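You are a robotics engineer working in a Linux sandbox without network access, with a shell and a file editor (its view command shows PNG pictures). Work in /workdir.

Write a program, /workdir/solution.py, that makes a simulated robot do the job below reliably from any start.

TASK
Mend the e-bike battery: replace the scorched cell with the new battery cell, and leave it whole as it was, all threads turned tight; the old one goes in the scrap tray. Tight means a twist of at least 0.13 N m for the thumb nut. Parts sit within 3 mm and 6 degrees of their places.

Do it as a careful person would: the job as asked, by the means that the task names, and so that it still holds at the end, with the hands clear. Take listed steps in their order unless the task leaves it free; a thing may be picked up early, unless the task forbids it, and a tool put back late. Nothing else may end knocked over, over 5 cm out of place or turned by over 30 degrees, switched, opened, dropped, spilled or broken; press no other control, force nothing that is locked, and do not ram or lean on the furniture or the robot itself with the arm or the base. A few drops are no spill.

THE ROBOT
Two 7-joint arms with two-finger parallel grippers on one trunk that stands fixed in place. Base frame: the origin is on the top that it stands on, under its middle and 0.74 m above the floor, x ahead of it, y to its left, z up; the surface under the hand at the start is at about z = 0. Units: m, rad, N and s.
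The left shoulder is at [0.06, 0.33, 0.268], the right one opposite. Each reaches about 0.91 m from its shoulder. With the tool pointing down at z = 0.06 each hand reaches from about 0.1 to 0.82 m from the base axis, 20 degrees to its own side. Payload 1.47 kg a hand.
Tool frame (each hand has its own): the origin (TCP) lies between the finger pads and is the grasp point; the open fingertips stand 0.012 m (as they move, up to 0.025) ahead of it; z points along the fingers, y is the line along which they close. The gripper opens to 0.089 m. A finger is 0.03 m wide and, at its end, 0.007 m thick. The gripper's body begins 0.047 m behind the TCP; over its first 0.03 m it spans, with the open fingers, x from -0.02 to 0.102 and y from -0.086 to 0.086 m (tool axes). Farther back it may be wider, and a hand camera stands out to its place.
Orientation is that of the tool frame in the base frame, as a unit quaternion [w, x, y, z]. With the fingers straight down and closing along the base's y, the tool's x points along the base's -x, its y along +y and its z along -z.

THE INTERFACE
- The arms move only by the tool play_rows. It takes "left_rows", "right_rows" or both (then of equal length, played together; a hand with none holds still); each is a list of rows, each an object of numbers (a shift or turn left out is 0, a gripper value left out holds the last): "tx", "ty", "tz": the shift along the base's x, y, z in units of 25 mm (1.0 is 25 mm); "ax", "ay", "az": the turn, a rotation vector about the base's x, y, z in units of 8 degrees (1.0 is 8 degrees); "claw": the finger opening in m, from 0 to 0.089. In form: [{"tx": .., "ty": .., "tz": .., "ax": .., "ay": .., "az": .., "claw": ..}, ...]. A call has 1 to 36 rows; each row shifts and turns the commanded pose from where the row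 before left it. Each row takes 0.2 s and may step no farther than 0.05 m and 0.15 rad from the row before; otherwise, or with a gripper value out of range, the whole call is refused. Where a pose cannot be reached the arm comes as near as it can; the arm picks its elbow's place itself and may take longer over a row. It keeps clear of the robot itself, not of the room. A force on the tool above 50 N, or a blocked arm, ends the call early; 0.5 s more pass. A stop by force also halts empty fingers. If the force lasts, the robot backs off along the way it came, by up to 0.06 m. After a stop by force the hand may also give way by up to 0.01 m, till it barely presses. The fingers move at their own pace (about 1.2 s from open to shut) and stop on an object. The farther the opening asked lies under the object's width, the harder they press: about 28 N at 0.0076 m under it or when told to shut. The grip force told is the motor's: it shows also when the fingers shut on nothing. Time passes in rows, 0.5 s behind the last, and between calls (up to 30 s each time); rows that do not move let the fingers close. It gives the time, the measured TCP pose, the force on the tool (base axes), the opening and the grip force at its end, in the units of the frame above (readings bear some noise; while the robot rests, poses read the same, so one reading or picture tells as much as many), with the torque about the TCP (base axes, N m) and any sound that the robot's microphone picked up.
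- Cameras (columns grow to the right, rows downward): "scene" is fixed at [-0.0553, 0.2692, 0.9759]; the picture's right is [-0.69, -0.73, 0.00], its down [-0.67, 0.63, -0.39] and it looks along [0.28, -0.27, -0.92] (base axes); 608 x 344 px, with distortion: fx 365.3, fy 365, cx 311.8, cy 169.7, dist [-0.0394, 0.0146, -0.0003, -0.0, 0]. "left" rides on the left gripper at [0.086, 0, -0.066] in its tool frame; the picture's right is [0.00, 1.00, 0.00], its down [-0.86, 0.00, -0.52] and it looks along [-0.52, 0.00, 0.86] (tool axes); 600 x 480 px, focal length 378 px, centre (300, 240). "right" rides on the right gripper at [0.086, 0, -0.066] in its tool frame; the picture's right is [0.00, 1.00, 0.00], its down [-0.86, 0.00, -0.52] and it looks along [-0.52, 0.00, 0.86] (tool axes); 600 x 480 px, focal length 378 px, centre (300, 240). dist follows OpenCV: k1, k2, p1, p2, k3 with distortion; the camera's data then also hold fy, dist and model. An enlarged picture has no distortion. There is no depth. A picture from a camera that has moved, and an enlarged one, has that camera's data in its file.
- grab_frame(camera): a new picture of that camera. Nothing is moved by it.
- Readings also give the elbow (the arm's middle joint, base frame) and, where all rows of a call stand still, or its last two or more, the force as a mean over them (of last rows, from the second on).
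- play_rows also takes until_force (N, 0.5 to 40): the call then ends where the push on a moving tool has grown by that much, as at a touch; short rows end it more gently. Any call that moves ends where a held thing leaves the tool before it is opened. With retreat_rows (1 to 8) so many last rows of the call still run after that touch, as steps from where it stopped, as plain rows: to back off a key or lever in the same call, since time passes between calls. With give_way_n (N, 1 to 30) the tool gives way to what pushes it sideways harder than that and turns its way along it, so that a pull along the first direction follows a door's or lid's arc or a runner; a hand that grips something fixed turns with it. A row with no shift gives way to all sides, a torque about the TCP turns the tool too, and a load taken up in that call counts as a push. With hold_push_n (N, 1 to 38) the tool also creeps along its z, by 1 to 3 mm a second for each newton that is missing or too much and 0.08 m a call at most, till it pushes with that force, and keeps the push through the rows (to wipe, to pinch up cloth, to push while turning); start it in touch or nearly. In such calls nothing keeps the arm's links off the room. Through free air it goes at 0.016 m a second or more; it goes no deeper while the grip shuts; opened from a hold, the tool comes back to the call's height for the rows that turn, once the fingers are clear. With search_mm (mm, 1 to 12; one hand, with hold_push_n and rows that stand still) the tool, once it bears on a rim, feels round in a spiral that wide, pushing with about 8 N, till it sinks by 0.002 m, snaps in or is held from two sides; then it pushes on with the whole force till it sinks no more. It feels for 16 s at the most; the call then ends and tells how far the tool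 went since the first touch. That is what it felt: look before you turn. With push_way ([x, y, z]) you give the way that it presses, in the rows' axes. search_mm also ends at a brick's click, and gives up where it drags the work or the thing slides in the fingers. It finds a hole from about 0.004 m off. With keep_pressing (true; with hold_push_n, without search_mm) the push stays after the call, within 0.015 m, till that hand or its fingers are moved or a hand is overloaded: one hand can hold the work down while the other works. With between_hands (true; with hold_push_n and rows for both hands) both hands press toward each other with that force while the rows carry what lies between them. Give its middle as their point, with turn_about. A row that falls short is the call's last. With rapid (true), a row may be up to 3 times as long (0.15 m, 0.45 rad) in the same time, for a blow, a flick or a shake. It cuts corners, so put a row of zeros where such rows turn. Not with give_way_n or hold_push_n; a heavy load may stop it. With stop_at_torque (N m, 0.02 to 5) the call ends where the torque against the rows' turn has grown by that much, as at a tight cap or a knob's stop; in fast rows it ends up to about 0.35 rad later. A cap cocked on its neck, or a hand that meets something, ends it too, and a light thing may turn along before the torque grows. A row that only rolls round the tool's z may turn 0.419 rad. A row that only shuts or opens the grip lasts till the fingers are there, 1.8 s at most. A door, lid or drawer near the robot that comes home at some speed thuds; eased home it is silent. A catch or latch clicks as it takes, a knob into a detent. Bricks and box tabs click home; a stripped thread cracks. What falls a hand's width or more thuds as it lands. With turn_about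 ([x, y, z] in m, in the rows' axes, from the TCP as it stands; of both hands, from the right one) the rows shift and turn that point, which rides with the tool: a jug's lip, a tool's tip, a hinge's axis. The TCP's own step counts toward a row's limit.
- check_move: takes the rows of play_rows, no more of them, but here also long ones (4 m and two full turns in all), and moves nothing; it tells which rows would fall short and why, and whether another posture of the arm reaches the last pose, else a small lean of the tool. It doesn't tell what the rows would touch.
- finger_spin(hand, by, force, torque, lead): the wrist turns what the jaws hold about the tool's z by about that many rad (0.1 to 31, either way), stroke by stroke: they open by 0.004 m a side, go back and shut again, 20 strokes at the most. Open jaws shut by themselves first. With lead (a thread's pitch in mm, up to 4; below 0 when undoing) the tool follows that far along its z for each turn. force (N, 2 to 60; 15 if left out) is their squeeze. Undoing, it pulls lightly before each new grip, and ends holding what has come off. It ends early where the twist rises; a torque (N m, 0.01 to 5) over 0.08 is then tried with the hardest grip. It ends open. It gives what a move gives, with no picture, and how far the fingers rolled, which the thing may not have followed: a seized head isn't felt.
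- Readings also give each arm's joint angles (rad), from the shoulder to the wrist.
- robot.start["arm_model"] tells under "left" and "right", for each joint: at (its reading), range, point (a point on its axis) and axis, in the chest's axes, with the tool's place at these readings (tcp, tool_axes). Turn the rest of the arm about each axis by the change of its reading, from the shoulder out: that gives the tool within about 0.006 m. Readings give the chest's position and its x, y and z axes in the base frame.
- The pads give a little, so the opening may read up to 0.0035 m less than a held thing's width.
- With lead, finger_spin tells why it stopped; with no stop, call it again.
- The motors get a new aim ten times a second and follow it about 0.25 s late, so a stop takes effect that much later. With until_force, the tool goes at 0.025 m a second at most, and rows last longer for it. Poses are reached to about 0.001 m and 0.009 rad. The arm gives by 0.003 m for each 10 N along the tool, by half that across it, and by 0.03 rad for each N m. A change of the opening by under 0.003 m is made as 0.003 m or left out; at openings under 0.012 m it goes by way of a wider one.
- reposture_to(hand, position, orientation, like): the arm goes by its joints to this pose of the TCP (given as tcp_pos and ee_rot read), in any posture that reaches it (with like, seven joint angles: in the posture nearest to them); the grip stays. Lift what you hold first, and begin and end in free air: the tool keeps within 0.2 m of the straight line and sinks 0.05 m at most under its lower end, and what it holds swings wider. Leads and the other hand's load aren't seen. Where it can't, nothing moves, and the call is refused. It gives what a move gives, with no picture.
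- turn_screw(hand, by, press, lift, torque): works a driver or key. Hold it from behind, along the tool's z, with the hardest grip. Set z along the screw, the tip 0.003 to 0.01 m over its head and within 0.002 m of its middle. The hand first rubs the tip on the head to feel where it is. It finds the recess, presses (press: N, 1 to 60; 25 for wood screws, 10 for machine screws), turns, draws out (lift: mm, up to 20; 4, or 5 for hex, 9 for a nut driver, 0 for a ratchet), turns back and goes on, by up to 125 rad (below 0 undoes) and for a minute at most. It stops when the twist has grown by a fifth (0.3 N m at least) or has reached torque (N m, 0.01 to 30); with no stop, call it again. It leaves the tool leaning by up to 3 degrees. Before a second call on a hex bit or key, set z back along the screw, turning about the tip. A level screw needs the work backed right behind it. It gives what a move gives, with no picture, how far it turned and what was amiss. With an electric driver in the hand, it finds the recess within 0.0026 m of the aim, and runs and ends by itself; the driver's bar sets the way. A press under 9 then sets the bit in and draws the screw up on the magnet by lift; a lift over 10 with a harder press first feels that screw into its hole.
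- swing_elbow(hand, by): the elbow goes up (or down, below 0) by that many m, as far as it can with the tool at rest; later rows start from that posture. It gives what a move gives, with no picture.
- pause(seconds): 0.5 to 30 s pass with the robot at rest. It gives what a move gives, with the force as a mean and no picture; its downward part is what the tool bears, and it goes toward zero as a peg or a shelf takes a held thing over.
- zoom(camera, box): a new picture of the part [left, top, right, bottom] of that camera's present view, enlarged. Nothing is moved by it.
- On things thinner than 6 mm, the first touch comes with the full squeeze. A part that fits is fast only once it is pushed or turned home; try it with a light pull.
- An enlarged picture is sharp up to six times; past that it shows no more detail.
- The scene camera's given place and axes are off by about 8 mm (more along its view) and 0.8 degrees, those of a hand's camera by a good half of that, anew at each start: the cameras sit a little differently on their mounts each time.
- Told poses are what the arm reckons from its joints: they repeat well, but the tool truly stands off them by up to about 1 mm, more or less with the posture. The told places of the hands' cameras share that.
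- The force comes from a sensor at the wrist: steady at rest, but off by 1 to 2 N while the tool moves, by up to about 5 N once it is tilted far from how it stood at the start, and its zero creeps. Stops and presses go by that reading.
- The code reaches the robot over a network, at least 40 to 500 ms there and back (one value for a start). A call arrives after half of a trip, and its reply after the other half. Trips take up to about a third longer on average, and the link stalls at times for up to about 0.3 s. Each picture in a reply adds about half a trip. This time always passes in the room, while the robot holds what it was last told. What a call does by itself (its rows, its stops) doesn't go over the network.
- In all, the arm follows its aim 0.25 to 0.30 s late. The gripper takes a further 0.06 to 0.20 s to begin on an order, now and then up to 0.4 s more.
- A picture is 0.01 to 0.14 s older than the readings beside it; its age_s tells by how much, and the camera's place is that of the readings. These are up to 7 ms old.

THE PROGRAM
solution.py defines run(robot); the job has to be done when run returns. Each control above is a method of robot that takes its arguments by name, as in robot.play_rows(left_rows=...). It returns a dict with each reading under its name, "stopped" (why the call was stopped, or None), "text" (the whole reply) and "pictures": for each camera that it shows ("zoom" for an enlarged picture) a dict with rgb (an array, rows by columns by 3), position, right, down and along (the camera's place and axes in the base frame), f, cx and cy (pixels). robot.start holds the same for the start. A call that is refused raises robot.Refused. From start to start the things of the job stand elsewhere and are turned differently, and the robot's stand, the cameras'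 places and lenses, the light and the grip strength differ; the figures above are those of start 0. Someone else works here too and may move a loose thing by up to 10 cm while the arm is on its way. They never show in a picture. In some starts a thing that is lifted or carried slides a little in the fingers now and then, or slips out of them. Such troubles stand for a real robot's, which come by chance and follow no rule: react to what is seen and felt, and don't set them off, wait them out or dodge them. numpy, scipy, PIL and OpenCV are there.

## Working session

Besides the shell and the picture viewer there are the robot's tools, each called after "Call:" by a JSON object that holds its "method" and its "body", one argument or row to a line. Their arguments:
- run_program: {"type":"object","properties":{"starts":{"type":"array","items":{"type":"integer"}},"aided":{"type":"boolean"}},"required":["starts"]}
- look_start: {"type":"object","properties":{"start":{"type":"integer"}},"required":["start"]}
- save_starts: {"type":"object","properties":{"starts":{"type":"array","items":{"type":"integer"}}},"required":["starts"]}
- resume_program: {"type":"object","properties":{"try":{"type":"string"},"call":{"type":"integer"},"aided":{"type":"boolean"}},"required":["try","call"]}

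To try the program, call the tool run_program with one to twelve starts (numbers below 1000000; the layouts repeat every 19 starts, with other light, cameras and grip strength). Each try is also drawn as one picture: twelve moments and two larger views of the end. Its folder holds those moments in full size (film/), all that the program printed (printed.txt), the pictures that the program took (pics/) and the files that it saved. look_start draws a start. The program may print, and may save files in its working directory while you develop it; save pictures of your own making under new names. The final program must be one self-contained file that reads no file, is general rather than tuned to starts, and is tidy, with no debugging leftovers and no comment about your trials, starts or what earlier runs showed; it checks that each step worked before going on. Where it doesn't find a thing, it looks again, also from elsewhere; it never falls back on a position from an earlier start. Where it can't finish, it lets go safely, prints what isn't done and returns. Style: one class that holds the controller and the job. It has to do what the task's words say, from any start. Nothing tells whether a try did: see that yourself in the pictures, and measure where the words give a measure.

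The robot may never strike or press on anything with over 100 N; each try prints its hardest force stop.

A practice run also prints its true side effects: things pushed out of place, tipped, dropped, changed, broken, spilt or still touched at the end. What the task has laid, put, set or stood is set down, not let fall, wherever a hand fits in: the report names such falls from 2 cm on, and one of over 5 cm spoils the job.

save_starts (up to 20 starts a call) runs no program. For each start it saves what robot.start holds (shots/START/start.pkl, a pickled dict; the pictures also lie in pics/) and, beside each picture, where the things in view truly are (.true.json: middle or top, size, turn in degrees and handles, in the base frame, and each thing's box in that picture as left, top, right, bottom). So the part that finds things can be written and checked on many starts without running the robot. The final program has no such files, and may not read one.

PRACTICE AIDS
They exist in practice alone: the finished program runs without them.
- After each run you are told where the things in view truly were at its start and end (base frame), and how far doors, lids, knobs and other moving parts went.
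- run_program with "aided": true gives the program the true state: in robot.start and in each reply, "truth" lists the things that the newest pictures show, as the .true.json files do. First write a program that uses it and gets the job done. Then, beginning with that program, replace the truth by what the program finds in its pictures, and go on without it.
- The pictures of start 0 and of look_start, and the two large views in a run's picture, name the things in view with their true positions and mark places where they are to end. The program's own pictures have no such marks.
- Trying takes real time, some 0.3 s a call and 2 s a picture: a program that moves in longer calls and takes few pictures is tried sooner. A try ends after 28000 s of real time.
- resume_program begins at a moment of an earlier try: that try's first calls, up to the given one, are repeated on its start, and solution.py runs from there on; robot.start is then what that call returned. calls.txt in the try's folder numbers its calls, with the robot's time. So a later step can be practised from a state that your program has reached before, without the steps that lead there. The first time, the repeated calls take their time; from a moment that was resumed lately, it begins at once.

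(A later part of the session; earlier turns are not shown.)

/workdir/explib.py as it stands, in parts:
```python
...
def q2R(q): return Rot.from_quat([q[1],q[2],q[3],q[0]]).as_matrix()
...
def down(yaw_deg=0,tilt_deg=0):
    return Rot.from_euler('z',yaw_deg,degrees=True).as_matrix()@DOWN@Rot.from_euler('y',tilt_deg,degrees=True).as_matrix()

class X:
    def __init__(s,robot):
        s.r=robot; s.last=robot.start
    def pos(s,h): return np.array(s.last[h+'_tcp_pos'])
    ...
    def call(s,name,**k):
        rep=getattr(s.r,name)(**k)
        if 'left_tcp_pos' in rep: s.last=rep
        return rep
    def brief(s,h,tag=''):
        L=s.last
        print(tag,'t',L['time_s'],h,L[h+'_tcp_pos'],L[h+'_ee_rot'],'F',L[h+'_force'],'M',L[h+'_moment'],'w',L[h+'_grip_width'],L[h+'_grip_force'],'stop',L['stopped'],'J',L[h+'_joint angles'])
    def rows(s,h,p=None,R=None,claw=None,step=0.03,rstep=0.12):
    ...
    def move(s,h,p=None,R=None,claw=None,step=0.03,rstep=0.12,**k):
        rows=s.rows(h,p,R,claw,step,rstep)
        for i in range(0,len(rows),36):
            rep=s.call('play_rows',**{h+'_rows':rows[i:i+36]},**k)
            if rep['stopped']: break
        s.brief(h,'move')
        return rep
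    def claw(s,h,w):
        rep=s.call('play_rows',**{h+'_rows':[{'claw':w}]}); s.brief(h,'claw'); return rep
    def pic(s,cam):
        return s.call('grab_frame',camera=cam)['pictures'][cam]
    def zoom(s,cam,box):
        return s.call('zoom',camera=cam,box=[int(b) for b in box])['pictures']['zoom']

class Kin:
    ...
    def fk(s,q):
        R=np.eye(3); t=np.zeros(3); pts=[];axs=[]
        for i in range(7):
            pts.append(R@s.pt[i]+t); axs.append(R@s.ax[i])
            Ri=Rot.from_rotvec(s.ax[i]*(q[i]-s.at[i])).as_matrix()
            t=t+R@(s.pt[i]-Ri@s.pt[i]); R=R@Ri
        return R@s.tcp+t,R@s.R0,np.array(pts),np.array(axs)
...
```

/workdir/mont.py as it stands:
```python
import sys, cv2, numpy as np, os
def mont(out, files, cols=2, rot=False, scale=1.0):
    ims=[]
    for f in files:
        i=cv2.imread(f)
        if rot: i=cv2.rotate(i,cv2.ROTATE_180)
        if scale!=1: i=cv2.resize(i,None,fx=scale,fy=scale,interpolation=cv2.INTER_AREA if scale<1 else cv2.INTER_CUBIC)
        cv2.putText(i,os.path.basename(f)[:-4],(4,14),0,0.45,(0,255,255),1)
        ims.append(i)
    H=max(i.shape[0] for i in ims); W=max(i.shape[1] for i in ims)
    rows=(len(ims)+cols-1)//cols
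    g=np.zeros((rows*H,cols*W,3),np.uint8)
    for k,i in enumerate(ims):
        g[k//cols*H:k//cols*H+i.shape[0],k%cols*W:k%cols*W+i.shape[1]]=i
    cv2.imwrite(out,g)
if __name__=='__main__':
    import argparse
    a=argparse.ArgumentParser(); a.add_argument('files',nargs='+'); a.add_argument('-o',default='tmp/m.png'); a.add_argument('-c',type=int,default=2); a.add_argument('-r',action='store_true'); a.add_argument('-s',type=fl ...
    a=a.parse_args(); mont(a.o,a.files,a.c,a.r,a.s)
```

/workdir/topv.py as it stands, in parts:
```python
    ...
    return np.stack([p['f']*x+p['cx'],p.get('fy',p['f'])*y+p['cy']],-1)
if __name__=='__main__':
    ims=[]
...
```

```bash
cd /workdir; for s in 1 2 3 4 5 6 7 13 19 38 20 39; do f=$(ls runs/005_start$s/pics/*left.png | tail -1); cp $f tmp/s$s.png; done; python3 - <<'EOF'
import cv2
for s in (1,2,3,4,5,6,7,13,19,38,20,39):
    i=cv2.imread(f'/workdir/tmp/s{s}.png')[:280]; cv2.imwrite(f'/workdir/tmp/s{s}.png',i)
EOF
python3 mont.py -c 3 -o tmp/a.png tmp/s{1,20,39,19,38,2,3,4,5,6,7,13}.png; sed -n 3,8p runs/005_start2/printed.txt | cut -c1-330; echo;  sed -n 3,8p runs/005_start1/printed.txt | cut -c1-330; grep -l "left" /dev/null; grep -h "stop stopped" runs/005_*/printed.txt | grep -v "as was asked" | cut -c1-300 | grep -v forearm
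```

```text
move t 10.5 right [0.2747, 0.0295, 0.0839] [0.0, 0.707, 0.707, 0.0] F [-0.2, 0.2, 0.1] M [-0.03, -0.03, -0.01] w 0.0888 0.0 stop None J [0.92, 0.073, 0.112, 2.419, -0.014, 0.651, -0.529]
move t 11.4 right [0.2748, 0.0306, 0.0835] [-0.001, 0.707, 0.707, 0.001] F [-0.2, 0.0, 0.4] M [0.01, -0.02, 0.0] w 0.0888 0.1 stop None J [0.92, 0.077, 0.112, 2.416, -0.014, 0.649, -0.527]
claw t 13.8 right [0.2751, 0.0306, 0.0836] [0.0, 0.707, 0.707, 0.001] F [-0.6, -1.9, 2.7] M [-0.19, -0.09, -0.15] w 0.056 27.5 stop None J [0.92, 0.075, 0.112, 2.417, -0.014, 0.648, -0.527]
move t 16.7 right [0.2755, 0.0295, 0.2004] [-0.003, 0.708, 0.706, 0.001] F [0.1, -0.1, 0.3] M [0.02, 0.0, 0.0] w 0.0163 1.4 stop stopped in row 8 (right hand): the held thing left the tool; the commanded pose is now the measured one J [0.904, -0.138, 0.12, 2.274, 0.026, 1.002, -0.56]
move t 18.2 right [0.275, -0.0704, 0.2198] [-0.002, 0.708, 0.706, 0.0] F [0.0, 0.1, 0.2] M [-0.02, -0.01, -0.01] w 0.0 22.3 stop None J [0.841, -0.445, 0.031, 2.494, 0.021, 1.093, -0.709]
move t 21.8 right [0.2749, -0.0697, 0.2196] [0.001, -0.004, 1.0, 0.0] F [-0.2, 0.1, 0.5] M [-0.02, -0.02, -0.01] w 0.0 22.7 stop None J [1.107, -0.456, -0.204, 2.492, -0.101, 1.096, -2.178]

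move t 10.5 right [0.2747, 0.0295, 0.0832] [0.002, 0.709, 0.705, 0.0] F [0.5, 0.1, 0.1] M [-0.03, 0.07, 0.0] w 0.0888 0.2 stop None J [0.908, 0.077, 0.126, 2.416, -0.021, 0.651, -0.517]
move t 11.3 right [0.2755, 0.0299, 0.0843] [-0.003, 0.706, 0.708, 0.001] F [0.2, 0.0, 0.1] M [0.0, 0.03, 0.01] w 0.0888 0.1 stop None J [0.902, 0.073, 0.126, 2.417, -0.007, 0.648, -0.541]
claw t 13.4 right [0.2748, 0.03, 0.0844] [-0.002, 0.706, 0.708, 0.0] F [0.7, 0.4, 1.6] M [-0.32, 0.77, 0.18] w 0.0559 27.3 stop None J [0.904, 0.073, 0.127, 2.417, -0.007, 0.649, -0.539]
move t 15.6 right [0.2751, 0.0295, 0.1992] [-0.001, 0.708, 0.707, 0.001] F [0.4, -0.1, -2.2] M [0.01, 0.06, -0.01] w 0.0559 27.1 stop None J [0.888, -0.138, 0.136, 2.278, 0.024, 0.998, -0.557]
move t 17.2 right [0.2746, -0.0698, 0.2199] [-0.001, 0.708, 0.707, 0.001] F [0.4, 0.0, -1.7] M [-0.01, 0.07, 0.0] w 0.0559 27.3 stop None J [0.897, -0.445, -0.016, 2.492, -0.005, 1.091, -0.684]
move t 20.6 right [0.2746, -0.0695, 0.2202] [0.002, 0.002, 1.0, 0.0] F [0.4, 0.3, -2.0] M [-0.04, 0.06, -0.01] w 0.0559 26.9 stop None J [1.189, -0.463, -0.276, 2.491, -0.14, 1.101, -2.135]
move t 16.7 right [0.2755, 0.0295, 0.2004] [-0.003, 0.708, 0.706, 0.001] F [0.1, -0.1, 0.3] M [0.02, 0.0, 0.0] w 0.0163 1.4 stop stopped in row 8 (right hand): the held thing left the tool; the commanded pose is now the measured one J [0.904, -0.138, 0.12, 2.274, 0.026, 1.002, -0.56]
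```

View /workdir/tmp/a.png

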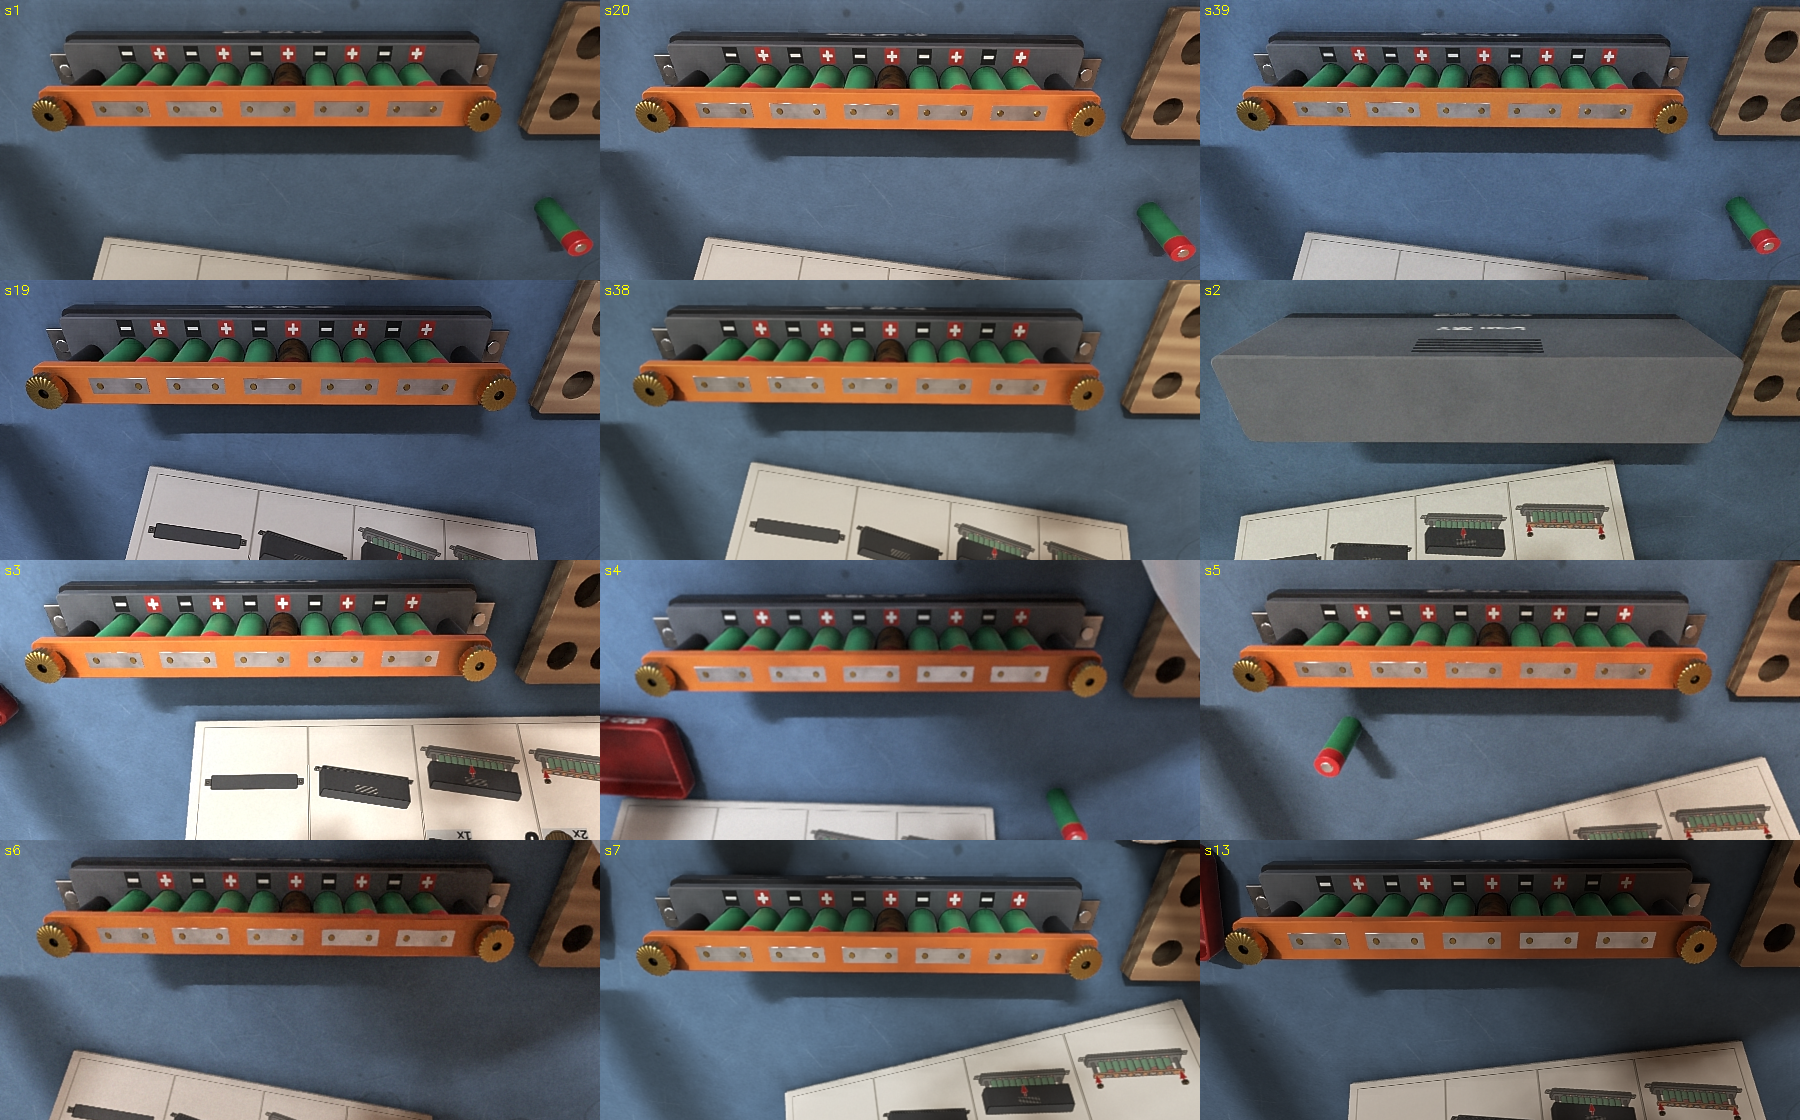

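```bash
cd /workdir; python3 - <<'EOF'
s=open('explib.py').read()
s=s.replace("""        print(tag,'t',""","""        print(tag,'t',""").replace("""'J',L[h+'_joint angles'])""","""'J',L[h+'_joint angles'],file=s.log,flush=True)""")
s=s.replace("s.r=robot; s.last=robot.start","s.r=robot; s.last=robot.start; s.log=open('log.txt','w'); s.n=0")
s=s.replace("""        return s.call('grab_frame',camera=cam)['pictures'][cam]""","""        return s.keep(cam,s.call('grab_frame',camera=cam)['pictures'][cam])""")
s=s.replace("""        return s.call('zoom',camera=cam,box=[int(b) for b in box])['pictures']['zoom']""","""        return s.keep(cam,s.call('zoom',camera=cam,box=[int(b) for b in box])['pictures']['zoom'])
    def keep(s,cam,p):
        import pickle
        pickle.dump((cam,p,{k:v for k,v in s.last.items() if k not in('pictures','text')}),open(f'p{s.n:03d}.pkl','wb')); s.n+=1
        return p
    def say(s,*a): print(*a,file=s.log,flush=True)""")
open('explib.py','w').write(s)
EOF
cat > solution.py <<'EOF'
import sys, os
sys.path.insert(0,'/workdir')
from explib import *
def T(rep,name): return [t for t in rep['truth'] if t['name']==name]
def run(robot):
    x=X(robot)
    c=np.array(T(robot.start,'battery cover')[0]['centre']); c[2]=0
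    x.move('left',[0.30,0.42,0.55],down(0))
    x.pic('right')
    for yaw,z in ((0,0.36),(-45,0.33),(-90,0.30),(-135,0.33),(-180,0.36)):
        x.move('right',c+[0,0,z],down(yaw)); x.pic('right')
    x.move('right',c+[0,0,0.2],down(-90)); x.pic('right')
    x.move('right',c+[0,0,0.084],down(-90)); x.pic('right')
    x.claw('right',0.0); x.pic('right')
    x.move('right',c+[0,0,0.20],down(-90),step=0.015); x.pic('right')
    x.move('right',c+[0,-0.2,0.22],down(-90))
    x.move('right',c+[0.1,-0.4,0.22],down(-180))
    x.move('right',c+[0.22,-0.5,0.22],down(-180))
    x.move('right',c+[0.22,-0.5,0.085],down(-180)); x.pic('right')
    x.move('right',c+[0.22,-0.5,0.06],down(-180),step=0.004,until_force=4)
    x.claw('right',0.089)
    x.move('right',c+[0.22,-0.5,0.25],down(-180)); x.pic('right')
    x.move('right',c+[0.0,-0.2,0.25],down(-90))
    for yaw,z in ((0,0.24),(-45,0.22),(-90,0.24),(-135,0.22),(-180,0.24)):
        x.move('right',c+[0,0,z],down(yaw)); x.pic('right')
    for dy in (-0.14,0.14):
        for yaw,z in ((-180,0.15),(-90,0.15),(0,0.15)):
            x.move('right',c+[0,dy,z],down(yaw)); x.pic('right'); x.zoom('right',[200,80,400,240])
    x.move('right',c+[-0.03,0,0.15],down(0,-25)); x.pic('right')
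    x.move('right',c+[-0.03,-0.12,0.12],down(0,-30)); x.pic('right')
    x.move('right',c+[0,-0.12,0.25],down(-90))
    for w in (0.06,0.04,0.02,0.0):
        x.claw('right',w); x.pic('right')
    x.claw('right',0.089)
    x.move('right',c+[0,-0.0,0.25],down(-90))
    x.move('left',[0.35,0.42,0.45],down(-110,-40)); x.pic('left')
    x.pic('scene')
    x.move('left',[0.30,0.42,0.55],down(0))
    x.say(x.call('check_move',right_rows=[{'tx':-10,'ty':4,'tz':0},{'tz':-7.5}])['text'])
    x.say(x.call('check_move',right_rows=[{'tx':-7,'ty':12,'tz':0},{'tz':-7.5}]))
    x.say(x.call('check_move',left_rows=[{'tx':-6,'ty':-4.6,'tz':0},{'tz':-19.5}]))
EOF
```

```text
(no output)
```

Call:
{"method": "run_program", "body": {
  "starts": [3],
  "aided": true
}}

```text
start 3: the program ran to its end; ended at 113 s after 80 calls; force stops 0; side effects: none; picture: runs/006_start3/film.png
truly, at the start (base frame, m): battery cell middle [0.136, 0.144, 0.035], turned -12.0 degrees; battery cover middle [0.275, 0.13, 0.06], turned -90.0 degrees; pack scrap top [0.337, -0.177, 0.004], turned -66.0 degrees; battery leaflet middle [0.462, 0.264, 0.133], turned -89.0 degrees; cell block middle [0.275, 0.46, 0.011], turned -90.0 degrees; scrap tray middle [0.337, -0.177, 0.013], turned -66.0 degrees
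truly, at the end (base frame, m):
```

```bash
cd /workdir; d=$(ls -d runs/*_start3 | tail -1); echo $d; grep -v "stop None" $d/log.txt | cut -c1-900; tail -3 $d/calls.txt; cat > showp.py <<'EOF'
import sys,pickle,cv2,numpy as np,glob,os
def load(d,i):
    return pickle.load(open(f'{d}/p{i:03d}.pkl','rb'))
if __name__=='__main__':
    d=sys.argv[1]; cols=int(sys.argv[2]); sc=float(sys.argv[3]); idx=[int(a) for a in sys.argv[4:]]
    ims=[]
    for i in idx:
        im=load(d,i)[1]['rgb'][...,::-1]; g=np.zeros((480,608,3),np.uint8); g[:min(480,im.shape[0]),:min(608,im.shape[1])]=im[:480,:608]
        g=cv2.resize(g,None,fx=sc,fy=sc,interpolation=cv2.INTER_AREA if sc<1 else cv2.INTER_CUBIC); cv2.putText(g,str(i),(4,16),0,0.6,(0,255,255),2); ims.append(g)
    while len(ims)%cols: ims.append(ims[0]*0)
    cv2.imwrite('/workdir/tmp/a.png',np.vstack([np.hstack(ims[r:r+cols]) for r in range(0,len(ims),cols)]))
EOF
python3 showp.py $d 6 0.5 $(seq 0 35)
```

```text
runs/006_start3
move t 39.0 right [0.4953, -0.3699, 0.0705] [-0.003, 1.0, 0.0, 0.002] F [-0.1, -0.1, -0.1] M [0.01, -0.13, 0.03] w 0.0562 27.9 stop stopped in row 7 (right hand): the force on the tool changed by as much as was asked; the commanded pose now lies on the row's line, as far along as the tool got J [0.023, 0.157, -0.115, 2.361, 0.04, 0.623, -0.124]
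right hand would fall short: row 1, 2 (row 1: the arm would meet the other arm; short by 0.168 m and 0.0 rad; no clear posture reaches the last pose from here)
{'stopped': None, 'text': 'right hand would fall short: row 1, 2 (row 1: the arm would meet the other arm; short by 0.259 m and 0.0 rad; no clear posture reaches the last pose from here)', 'right hand would fall short': 'row 1, 2 (row 1: the arm would meet the other arm; short by 0.259 m and 0.0 rad; no clear posture reaches the last pose from here)', 'truth': [], 'pictures': {}}
{'stopped': None, 'text': "left hand would fall short: row 2 (row 2: the arm would meet the robot's body; short by 0.197 m and 0.0 rad; no clear posture reaches the last pose from here)", 'left hand would fall short': "row 2 (row 2: the arm would meet the robot's body; short by 0.197 m and 0.0 rad; no clear posture reaches the last pose from here)", 'truth': [], 'pictures': {}}
78 112.2 s check_move
79 112.5 s check_move
80 112.7 s check_move
```

View /workdir/tmp/a.png

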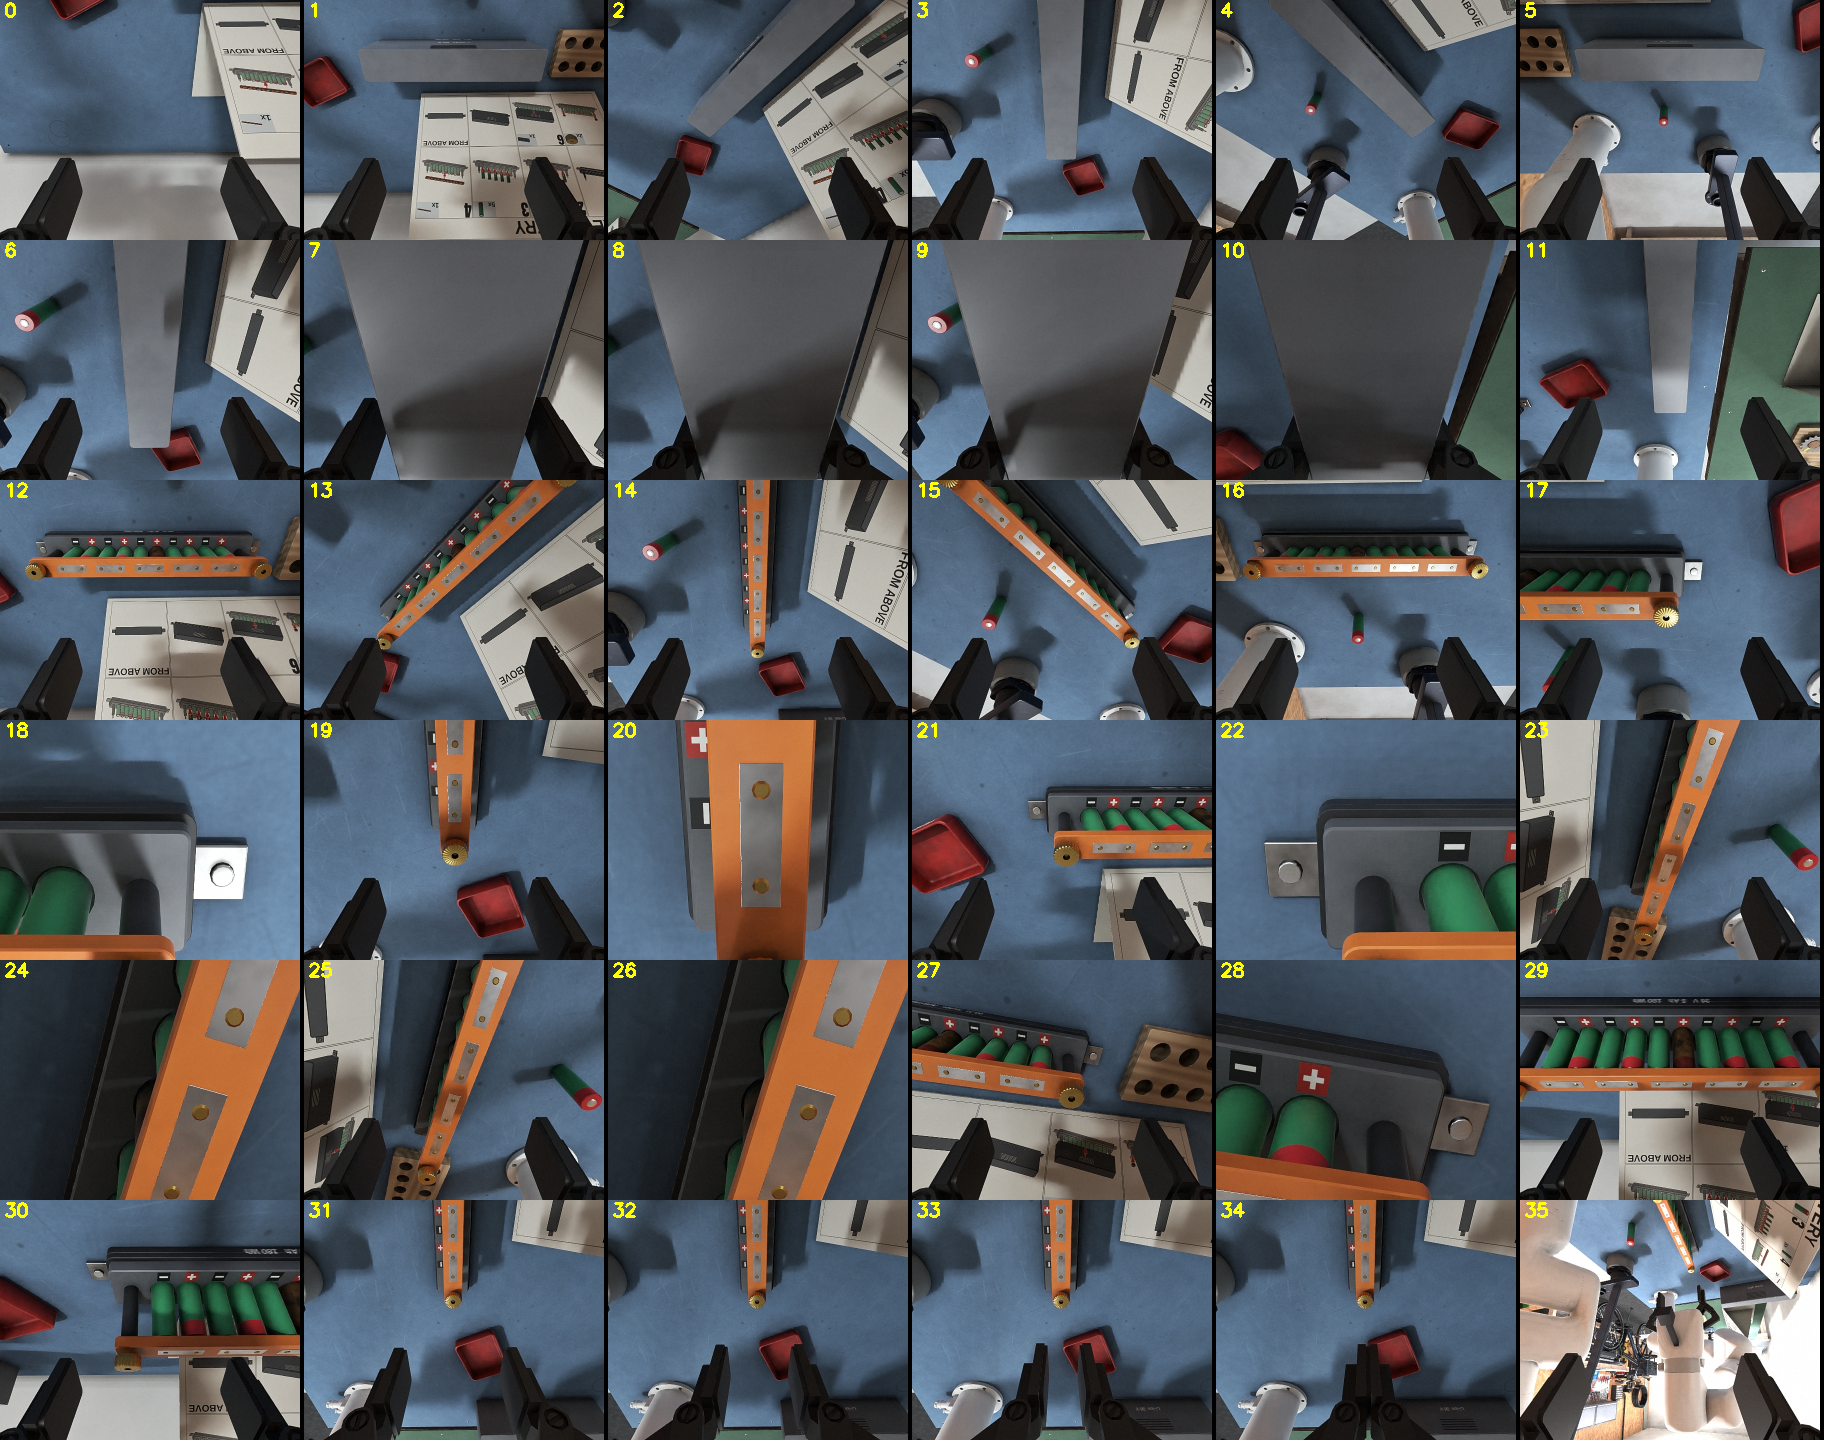

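```bash
cd /workdir; d=runs/006_start3; cut -c1-250 $d/log.txt | sed -n '1p;24,34p;42,46p' | sed 's/F \[.*stop/stop/'; python3 showp.py $d 3 1 35 36 30 19 34 17
```

```text
move t 2.7 left [0.2992, 0.4211, 0.55] [0.001, -0.001, 1.0, -0.001] stop None J [-0.918, -0.469, 0.288, 1.466, 0.154, 2.122, 2.564]
move t 62.7 right [0.2751, -0.011, 0.1496] [0.0, 1.0, 0.004, 0.003] stop None J [0.846, -0.178, 0.131, 2.473, 0.026, 0.841, 0.953]
move t 67.0 right [0.2748, -0.0089, 0.1496] [0.001, 0.707, 0.707, 0.0] stop None J [1.028, -0.168, -0.045, 2.464, -0.014, 0.845, -0.579]
move t 71.3 right [0.2752, -0.0101, 0.15] [0.001, -0.002, 1.0, 0.002] stop None J [1.129, -0.176, -0.15, 2.47, -0.035, 0.843, -2.14]
move t 76.9 right [0.2768, 0.1547, 0.1486] [-0.001, 0.799, -0.601, 0.003] stop None J [0.134, 1.616, 1.927, 1.805, -1.538, 1.932, -3.06]
move t 78.6 right [0.2762, 0.1547, 0.1488] [-0.001, 0.8, -0.6, 0.004] stop None J [0.134, 1.614, 1.927, 1.805, -1.536, 1.932, -3.06]
move t 83.2 right [0.2745, 0.2596, 0.1497] [0.002, -0.089, 0.996, 0.002] stop None J [0.475, 1.529, 1.874, 1.34, -1.604, 1.871, -1.504]
move t 85.9 right [0.2448, 0.1291, 0.1505] [0.217, 0.0, 0.976, -0.002] stop None J [0.15, 1.452, 1.838, 2.089, -1.695, 2.011, -0.976]
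move t 88.1 right [0.2448, 0.0102, 0.1199] [0.258, -0.001, 0.966, 0.001] stop None J [-0.194, 1.513, 1.857, 2.548, -1.7, 2.039, -0.883]
move t 92.0 right [0.2752, 0.0107, 0.2505] [0.0, 0.708, 0.706, 0.002] stop None J [-0.241, 1.506, 2.168, 2.098, -1.185, 2.039, 0.401]
claw t 93.6 right [0.2753, 0.0107, 0.2502] [0.001, 0.707, 0.707, 0.002] stop None J [-0.241, 1.506, 2.168, 2.1, -1.185, 2.039, 0.4]
claw t 95.3 right [0.2752, 0.0107, 0.2502] [0.001, 0.707, 0.707, 0.002] stop None J [-0.241, 1.506, 2.168, 2.1, -1.185, 2.039, 0.4]
{'stopped': None, 'text': 'right hand would fall short: row 1, 2 (row 1: the arm would meet the other arm; short by 0.259 m and 0.0 rad; no clear posture reaches the last pose from here)', 'right hand would fall short': 'row 1, 2 (row 1: the arm woul
{'stopped': None, 'text': "left hand would fall short: row 2 (row 2: the arm would meet the robot's body; short by 0.197 m and 0.0 rad; no clear posture reaches the last pose from here)", 'left hand would fall short': "row 2 (row 2: the arm would mee
```

View /workdir/tmp/a.png

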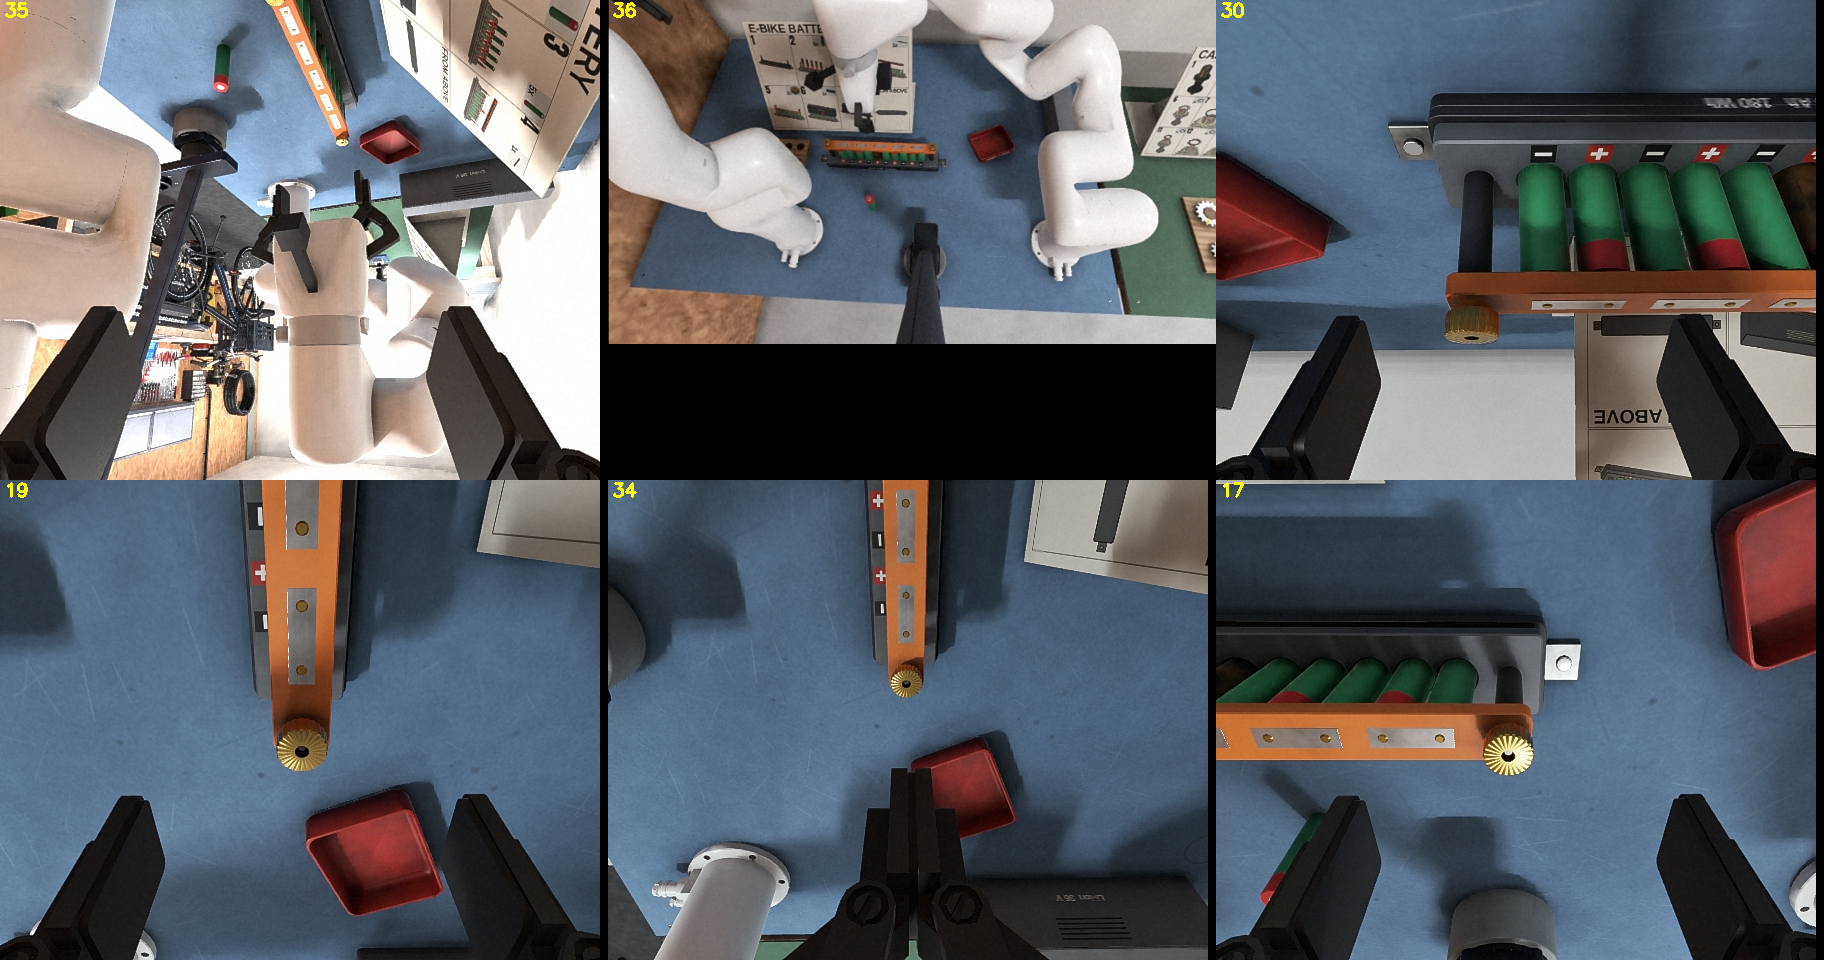

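```bash
cd /workdir; cat > t1.py <<'EOF'
from showp import load
from explib import *
import pickle
np.set_printoptions(precision=4,suppress=True,linewidth=200)
d='runs/006_start3'
st=pickle.load(open('shots/3/start.pkl','rb')); K=Kin(st,'right')
for i in list(range(0,18))+[19,21,29,30,31,32,33,34]:
    cam,p,L=load(d,i)
    R=q2R(L['right_ee_rot']); t=np.array(L['right_tcp_pos'])
    C=np.stack([p['right'],p['down'],p['along']],1)
    tf,Rf,_,_=K.fk(L['right_joint angles'])
    M=R.T@C
    print(i,R.T@(p['position']-t)*1000,M[:,2],M[:,0],'fk',(tf-t)*1000,Rf.T@(p['position']-tf)*1000)
EOF
python3 t1.py
```

```text
0 [ 86.2   0.  -66.2] [-0.5172 -0.0004  0.8559] [0.0004 1.     0.0006] fk [-0.3655  0.1689 -0.0751] [ 85.8625  -0.1623 -66.2388]
1 [ 86.8001  -0.1064 -66.4001] [-0.5175  0.002   0.8557] [ 0.0022  1.     -0.0011] fk [-0.148   0.745   0.4598] [ 86.5431  -0.662  -66.082 ]
2 [ 86.3074   0.0328 -66.0323] [-0.5169  0.0021  0.8561] [ 0.0026  1.     -0.0008] fk [-0.2885  0.4829  0.0912] [ 85.8347   0.0053 -65.8458]
3 [ 86.7066   0.3374 -66.7214] [-0.5172  0.0013  0.8558] [ 0.001  1.    -0.001] fk [0.0646 0.4854 0.2801] [ 86.3021   0.1453 -66.3366]
4 [ 86.6574  -0.1752 -66.6882] [-0.5178  0.0018  0.8556] [ 0.0019  1.     -0.001 ] fk [-0.4564  0.532  -0.439 ] [ 86.525    0.4386 -67.2291]
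5 [ 86.4666  -0.5386 -66.4718] [-0.5169  0.002   0.856 ] [ 0.002  1.    -0.001] fk [-0.2027  0.1966  0.0731] [ 86.6801  -0.3817 -66.3862]
6 [ 86.1163   0.9029 -66.165 ] [-0.5164 -0.0007  0.8563] [-0.0024  1.     -0.0006] fk [ 0.3834  0.2958 -0.4669] [ 85.8875   0.2803 -66.5472]
7 [ 86.0926   0.35   -65.9787] [-0.5163  0.0009  0.8564] [-0.0003  1.     -0.0012] fk [0.0511 0.5166 0.1499] [ 85.6884   0.415  -65.6825]
8 [ 86.5958   0.4612 -66.3785] [-0.5166  0.0001  0.8563] [-0.0005  1.     -0.0004] fk [0.2729 0.6108 0.5204] [ 86.0825   0.2434 -65.7289]
9 [ 86.1956   0.4625 -66.279 ] [-0.5169 -0.0002  0.856 ] [-0.0011  1.     -0.0003] fk [-0.0984  0.2935  0.3028] [ 85.9555   0.6973 -65.9058]
10 [ 86.6      0.0652 -66.3003] [-0.5182 -0.0004  0.8552] [0.0003 1.     0.0007] fk [0.3455 0.3705 0.6536] [ 86.3368   0.325  -65.5375]
11 [ 86.9676  -0.0647 -66.2743] [-0.5181  0.0006  0.8554] [ 0.0004  1.     -0.0006] fk [ 0.0424 -0.6607  0.3739] [ 86.9951  -0.795  -65.8057]
12 [ 85.7328  -0.2328 -66.3283] [-0.5176  0.0009  0.8557] [-0.0018  1.     -0.0023] fk [-0.2444  0.0953 -0.6481] [ 85.5367  -0.5243 -66.9155]
13 [ 86.2938   0.6344 -66.2679] [-0.516   0.0004  0.8566] [0.0016 1.     0.0007] fk [0.1939 0.1081 0.0296] [ 86.4594   0.2517 -66.0999]
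14 [ 86.2827   1.0876 -66.1562] [-0.5176 -0.0008  0.8556] [-0.0022  1.     -0.0003] fk [-0.7967  0.403  -0.4315] [ 85.8126   1.844  -66.6723]
15 [ 86.6769   0.1863 -66.8873] [-0.5166  0.0014  0.8562] [ 0.0015  1.     -0.0007] fk [-0.173   0.5142  0.2959] [ 86.4969   0.6081 -66.5138]
16 [ 87.0313  -0.523  -66.9487] [-0.516   0.0008  0.8566] [0.0026 1.     0.0006] fk [0.0774 0.5656 0.5257] [ 87.0823  -0.0429 -66.2614]
17 [ 87.0043  -0.2056 -66.3792] [-0.5174 -0.0007  0.8557] [-0.002   1.     -0.0003] fk [0.255  0.1804 0.1536] [ 86.7113  -0.4138 -66.2724]
19 [ 86.5066   0.7934 -66.1214] [-0.5175 -0.0009  0.8556] [-0.0009  1.      0.0006] fk [ 0.1653  0.4516 -0.0294] [ 86.0636   0.7998 -66.1371]
21 [ 85.9676   0.3089 -66.272 ] [-0.5171 -0.0023  0.8558] [-0.0029  1.      0.0009] fk [ 0.292  -0.1896 -0.1975] [ 86.2868   0.2934 -66.4338]
29 [ 85.844    0.3142 -66.6555] [-0.5153  0.0001  0.857 ] [0.0005 1.     0.0002] fk [0.5371 0.2707 0.0512] [ 86.3376  -0.0294 -66.8548]
30 [ 85.6211   0.3823 -65.7449] [-0.5177  0.0003  0.8555] [-0.0007  1.     -0.0009] fk [-0.1199  0.5853  0.0843] [ 85.5165  -0.2416 -65.6699]
31 [ 86.2938   0.8815 -66.2749] [-0.5178 -0.0011  0.8555] [-0.0001  1.      0.0012] fk [-0.1617 -0.1972  0.3344] [ 86.522    1.0151 -65.8986]
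32 [ 86.2938   0.9815 -66.2744] [-0.5177 -0.0011  0.8555] [-0.0001  1.      0.0013] fk [-0.0617 -0.1972  0.3344] [ 86.522    1.0151 -65.8986]
33 [ 86.2937   0.9811 -66.1744] [-0.5177 -0.0011  0.8555] [0.     1.     0.0013] fk [0.4072 0.001  0.3368] [ 86.3701   0.576  -65.7372]
34 [ 86.2938   0.8815 -66.2749] [-0.5177 -0.0011  0.8556] [0.     1.     0.0013] fk [0.4072 0.001  0.4368] [ 86.37     0.476  -65.7376]
```

```bash
cd /workdir; cat > t2.py <<'EOF'
from showp import load
from explib import *
import pickle,sys,time
from scipy.optimize import least_squares
np.set_printoptions(precision=3,suppress=True,linewidth=200)
d='runs/006_start3'
def pose(p,dl):
    C=np.stack([p['right'],p['down'],p['along']],1)
    C=Rot.from_matrix(C).as_matrix()
    return p['position']+C@dl[:3], C@Rot.from_rotvec(dl[3:]).as_matrix()
def rays(p,uv,dl):
    o,C=pose(p,dl); r=np.c_[(uv[:,0]-p['cx'])/p['f'],(uv[:,1]-p['cy'])/p['f'],np.ones(len(uv))]@C.T
    return o,r/np.linalg.norm(r,axis=1)[:,None]
def feats(p):
    g=cv2.cvtColor(p['rgb'],cv2.COLOR_RGB2GRAY)
    m=np.full(g.shape,255,np.uint8); m[295:,:200]=0; m[295:,410:]=0
    k,de=cv2.SIFT_create(contrastThreshold=0.015,enable_precise_upscale=True).detectAndCompute(g,m)
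    return np.array([q.pt for q in k])+float(sys.argv[1]),de
def gap(a,b,ua,ub,dl):
    oa,ra=rays(a,ua,dl); ob,rb=rays(b,ub,dl)
    n=np.cross(ra,rb); nn=np.linalg.norm(n,axis=1)
    ta=np.einsum('ij,ij->i',np.cross(ob-oa,rb),n)/nn**2; tb=np.einsum('ij,ij->i',np.cross(ob-oa,ra),n)/nn**2
    return (n/nn[:,None])@(ob-oa)/np.hypot(ta,tb)*378, oa+ra*ta[:,None], np.minimum(ta,tb)
def run(idx):
    P={i:load(d,i)[1] for i in idx}; F={i:feats(P[i]) for i in idx}; M=[]
    for i in idx:
        for j in idx:
            if j<=i or np.linalg.norm(P[i]['position']-P[j]['position'])<0.03: continue
            ms=[a for a,b in cv2.BFMatcher().knnMatch(F[i][1],F[j][1],k=2) if a.distance<0.75*b.distance]
            if not ms: continue
            ua=F[i][0][[m.queryIdx for m in ms]]; ub=F[j][0][[m.trainIdx for m in ms]]
            e,X_,t=gap(P[i],P[j],ua,ub,np.zeros(6)); ok=(abs(e)<10)&(t>0.08)&(X_[:,2]>-0.04)&(X_[:,2]<0.3)
            if ok.sum()>3: M.append((i,j,ua[ok],ub[ok]))
    dl=np.zeros(6)
    f=lambda dl:np.concatenate([gap(P[i],P[j],ua,ub,dl)[0] for i,j,ua,ub in M])
    for sc in (3,1,0.4):
        r=least_squares(f,dl,loss='cauchy',f_scale=sc,x_scale=0.003); dl=r.x
    cov=np.linalg.inv(r.jac.T@r.jac)*0.4**2
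    print(idx,'\n dl',dl*1000,'sd',np.sqrt(np.diag(cov))*1000)
    for i,j,ua,ub in M:
        e,X_,t=gap(P[i],P[j],ua,ub,dl); ok=abs(e)<1.5; tb=ok&(abs(X_[:,2])<0.006)
        if ok.sum()>10: print('  ',i,j,len(e),ok.sum(),'med %.2f mad %.2f'%(np.median(e[ok]),np.median(abs(e[ok]-np.median(e[ok])))),'table n',tb.sum(),'z %.2f'%(np.median(X_[tb,2])*1000 if tb.any() else 0))
    return dl
run([1,2,3,4,5,6]); run([12,13,14,15,16,17,19,21,29,30,31])
EOF
python3 t2.py 0.5
```

```text
[1, 2, 3, 4, 5, 6] 
 dl [ -2.366  21.171 -40.922  -2.203   8.139   6.769] sd [ 9.555 12.243 20.181  1.268 55.152 90.955]
   1 2 49 45 med -0.05 mad 0.16 table n 0 z 0.00
   1 3 30 28 med 0.09 mad 0.23 table n 0 z 0.00
   1 6 15 11 med 0.04 mad 0.06 table n 0 z 0.00
   2 3 54 48 med -0.10 mad 0.11 table n 0 z 0.00
   2 6 11 11 med 0.10 mad 0.11 table n 0 z 0.00
   3 4 45 39 med 0.04 mad 0.05 table n 0 z 0.00
   3 6 26 22 med -0.36 mad 0.68 table n 0 z 0.00
   4 5 26 20 med -0.11 mad 0.28 table n 0 z 0.00
[12, 13, 14, 15, 16, 17, 19, 21, 29, 30, 31] 
 dl [-1.803 -0.718 -4.083 -1.682  6.939  4.164] sd [0.19  0.307 0.382 0.691 0.605 0.54 ]
   12 13 44 39 med -0.14 mad 0.14 table n 2 z -3.63
   12 14 58 55 med 0.11 mad 0.14 table n 2 z -2.63
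   12 29 59 57 med -0.25 mad 0.09 table n 1 z -0.02
   12 30 20 18 med -0.11 mad 0.09 table n 2 z 0.64
   13 14 24 22 med -0.19 mad 0.16 table n 1 z 0.92
   13 29 18 17 med 0.17 mad 0.07 table n 1 z -1.26
   13 30 12 12 med 0.08 mad 0.14 table n 1 z -1.05
   14 15 13 12 med -0.19 mad 0.27 table n 5 z -2.67
   14 29 41 39 med -0.04 mad 0.12 table n 1 z -0.51
   14 30 21 18 med -0.08 mad 0.17 table n 1 z -0.60
   14 31 19 17 med 0.07 mad 0.21 table n 6 z 0.66
   15 16 21 17 med 0.14 mad 0.53 table n 5 z -1.26
   16 17 20 19 med 0.09 mad 0.21 table n 12 z -0.28
   19 31 20 19 med 0.08 mad 0.13 table n 15 z -1.16
   29 30 34 27 med -0.06 mad 0.18 table n 6 z 4.39
```

```bash
cd /workdir; cat > geo.py <<'EOF'
from showp import load
from explib import *
from scipy.optimize import least_squares
np.set_printoptions(precision=2,suppress=True,linewidth=200)
def pose(p,dl):
    C=Rot.from_matrix(np.stack([p['right'],p['down'],p['along']],1)).as_matrix()
    return p['position']+C@dl[:3], C@Rot.from_rotvec(dl[3:]).as_matrix()
def proj(p,dl,P):
    o,C=pose(p,dl); c=(np.asarray(P)-o)@C
    return np.stack([p['f']*c[...,0]/c[...,2]+p['cx']-0.5,p['f']*c[...,1]/c[...,2]+p['cy']-0.5],-1)
def ray(p,dl,uv):
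    o,C=pose(p,dl); uv=np.atleast_2d(uv)
    return o,np.c_[(uv[:,0]+0.5-p['cx'])/p['f'],(uv[:,1]+0.5-p['cy'])/p['f'],np.ones(len(uv))]@C.T
def onplane(p,dl,uv,axis,val):
    o,r=ray(p,dl,uv); return o+r*((val-o[axis])/r[:,axis])[:,None]
def rect(p,dl,org,eu,ev,ur,vr,res=0.0002,grid=0.005):
    us=np.arange(ur[0],ur[1],res); vs=np.arange(vr[0],vr[1],res)
    P=np.array(org)+us[None,:,None]*np.array(eu)+vs[:,None,None]*np.array(ev)
    uv=proj(p,dl,P).astype(np.float32)
    im=cv2.remap(p['rgb'][...,::-1].copy(),uv[...,0],uv[...,1],cv2.INTER_CUBIC)
    if grid:
        for u in np.arange(np.ceil(ur[0]/grid),ur[1]/grid):
            j=int(round((u*grid-ur[0])/res))
            if j<im.shape[1]:
                im[::5,j]=(255,255,0)
                if u%2==0: cv2.putText(im,'%d'%round(u*grid*1000),(j+1,10),0,0.35,(255,255,255),1)
        for u in np.arange(np.ceil(vr[0]/grid),vr[1]/grid):
            j=int(round((u*grid-vr[0])/res))
            if j<im.shape[0]:
                im[j,::5]=(255,255,0)
                if u%2==0: cv2.putText(im,'%d'%round(u*grid*1000),(0,j-1),0,0.35,(255,255,255),1)
    return im
EOF
cat > t3.py <<'EOF'
from geo import *
d='runs/006_start3'; dl=np.array([-1.803,-0.718,-4.083,-1.682,6.939,4.164])/1000
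c=np.array([0.275,0.13,0])
# triangulate blobs: plates, nut holes, plus marks
idx=[12,13,14,15,16,17,19,21,27,29,30,31]
obs={}
for i in idx:
    p=load(d,i)[1]; im=p['rgb'].astype(np.float32)+1
    org=((im[...,0]-im[...,2])/(im[...,0]+im[...,2])>0.35)&(im[...,1]/im[...,0]>0.42)&(im[...,1]/im[...,0]<0.68)
    n,lab,st,ce=cv2.connectedComponentsWithStats((~org).astype(np.uint8),connectivity=4)
    for k in range(1,n):
        if 150<st[k,4]<6000:
            m=(lab==k).astype(np.uint8); cs,_=cv2.findContours(m,cv2.RETR_EXTERNAL,cv2.CHAIN_APPROX_NONE); m=cv2.drawContours(m*0,cs,-1,1,-1)
            ys,xs=np.nonzero(m); P=onplane(p,dl,np.c_[xs,ys],2,0.088)
            w=np.linalg.norm(P-p['position'],axis=1)**3
            ctr=(P*w[:,None]).sum(0)/w.sum(); ext=np.ptp(P,axis=0)
            if abs(ctr[0]-c[0])<0.008 and 0.03<ext[1]<0.045 and xs.min()>0 and ys.min()>0 and xs.max()<599:
                obs.setdefault(int(round((ctr[1]-c[1])/0.048)),[]).append((i,p,proj(p,dl,ctr),ext))
for k in sorted(obs):
    o=obs[k]; r=least_squares(lambda X:np.concatenate([proj(p,dl,X)-uv for i,p,uv,e in o]),c+[0,k*0.048,0.088])
    print(k,(r.x-c)*1000,len(o),np.sqrt(np.mean(r.fun**2)),np.median([e for *_,e in o],axis=0)*1000)
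EOF
python3 t3.py
```

```text
-2 [  0.32 -95.88  86.84] 10 0.8368329860797349 [10.73 36.2   0.  ]
-1 [  0.38 -47.89  87.  ] 8 0.8841312479527453 [10.7  36.11  0.  ]
0 [ 0.48  0.01 86.7 ] 6 0.3567209231508173 [10.89 36.33  0.  ]
1 [ 0.32 47.94 86.84] 7 0.7195154191005649 [10.61 36.05  0.  ]
2 [ 0.42 96.47 86.67] 6 0.815199483388558 [10.42 35.87  0.  ]
```

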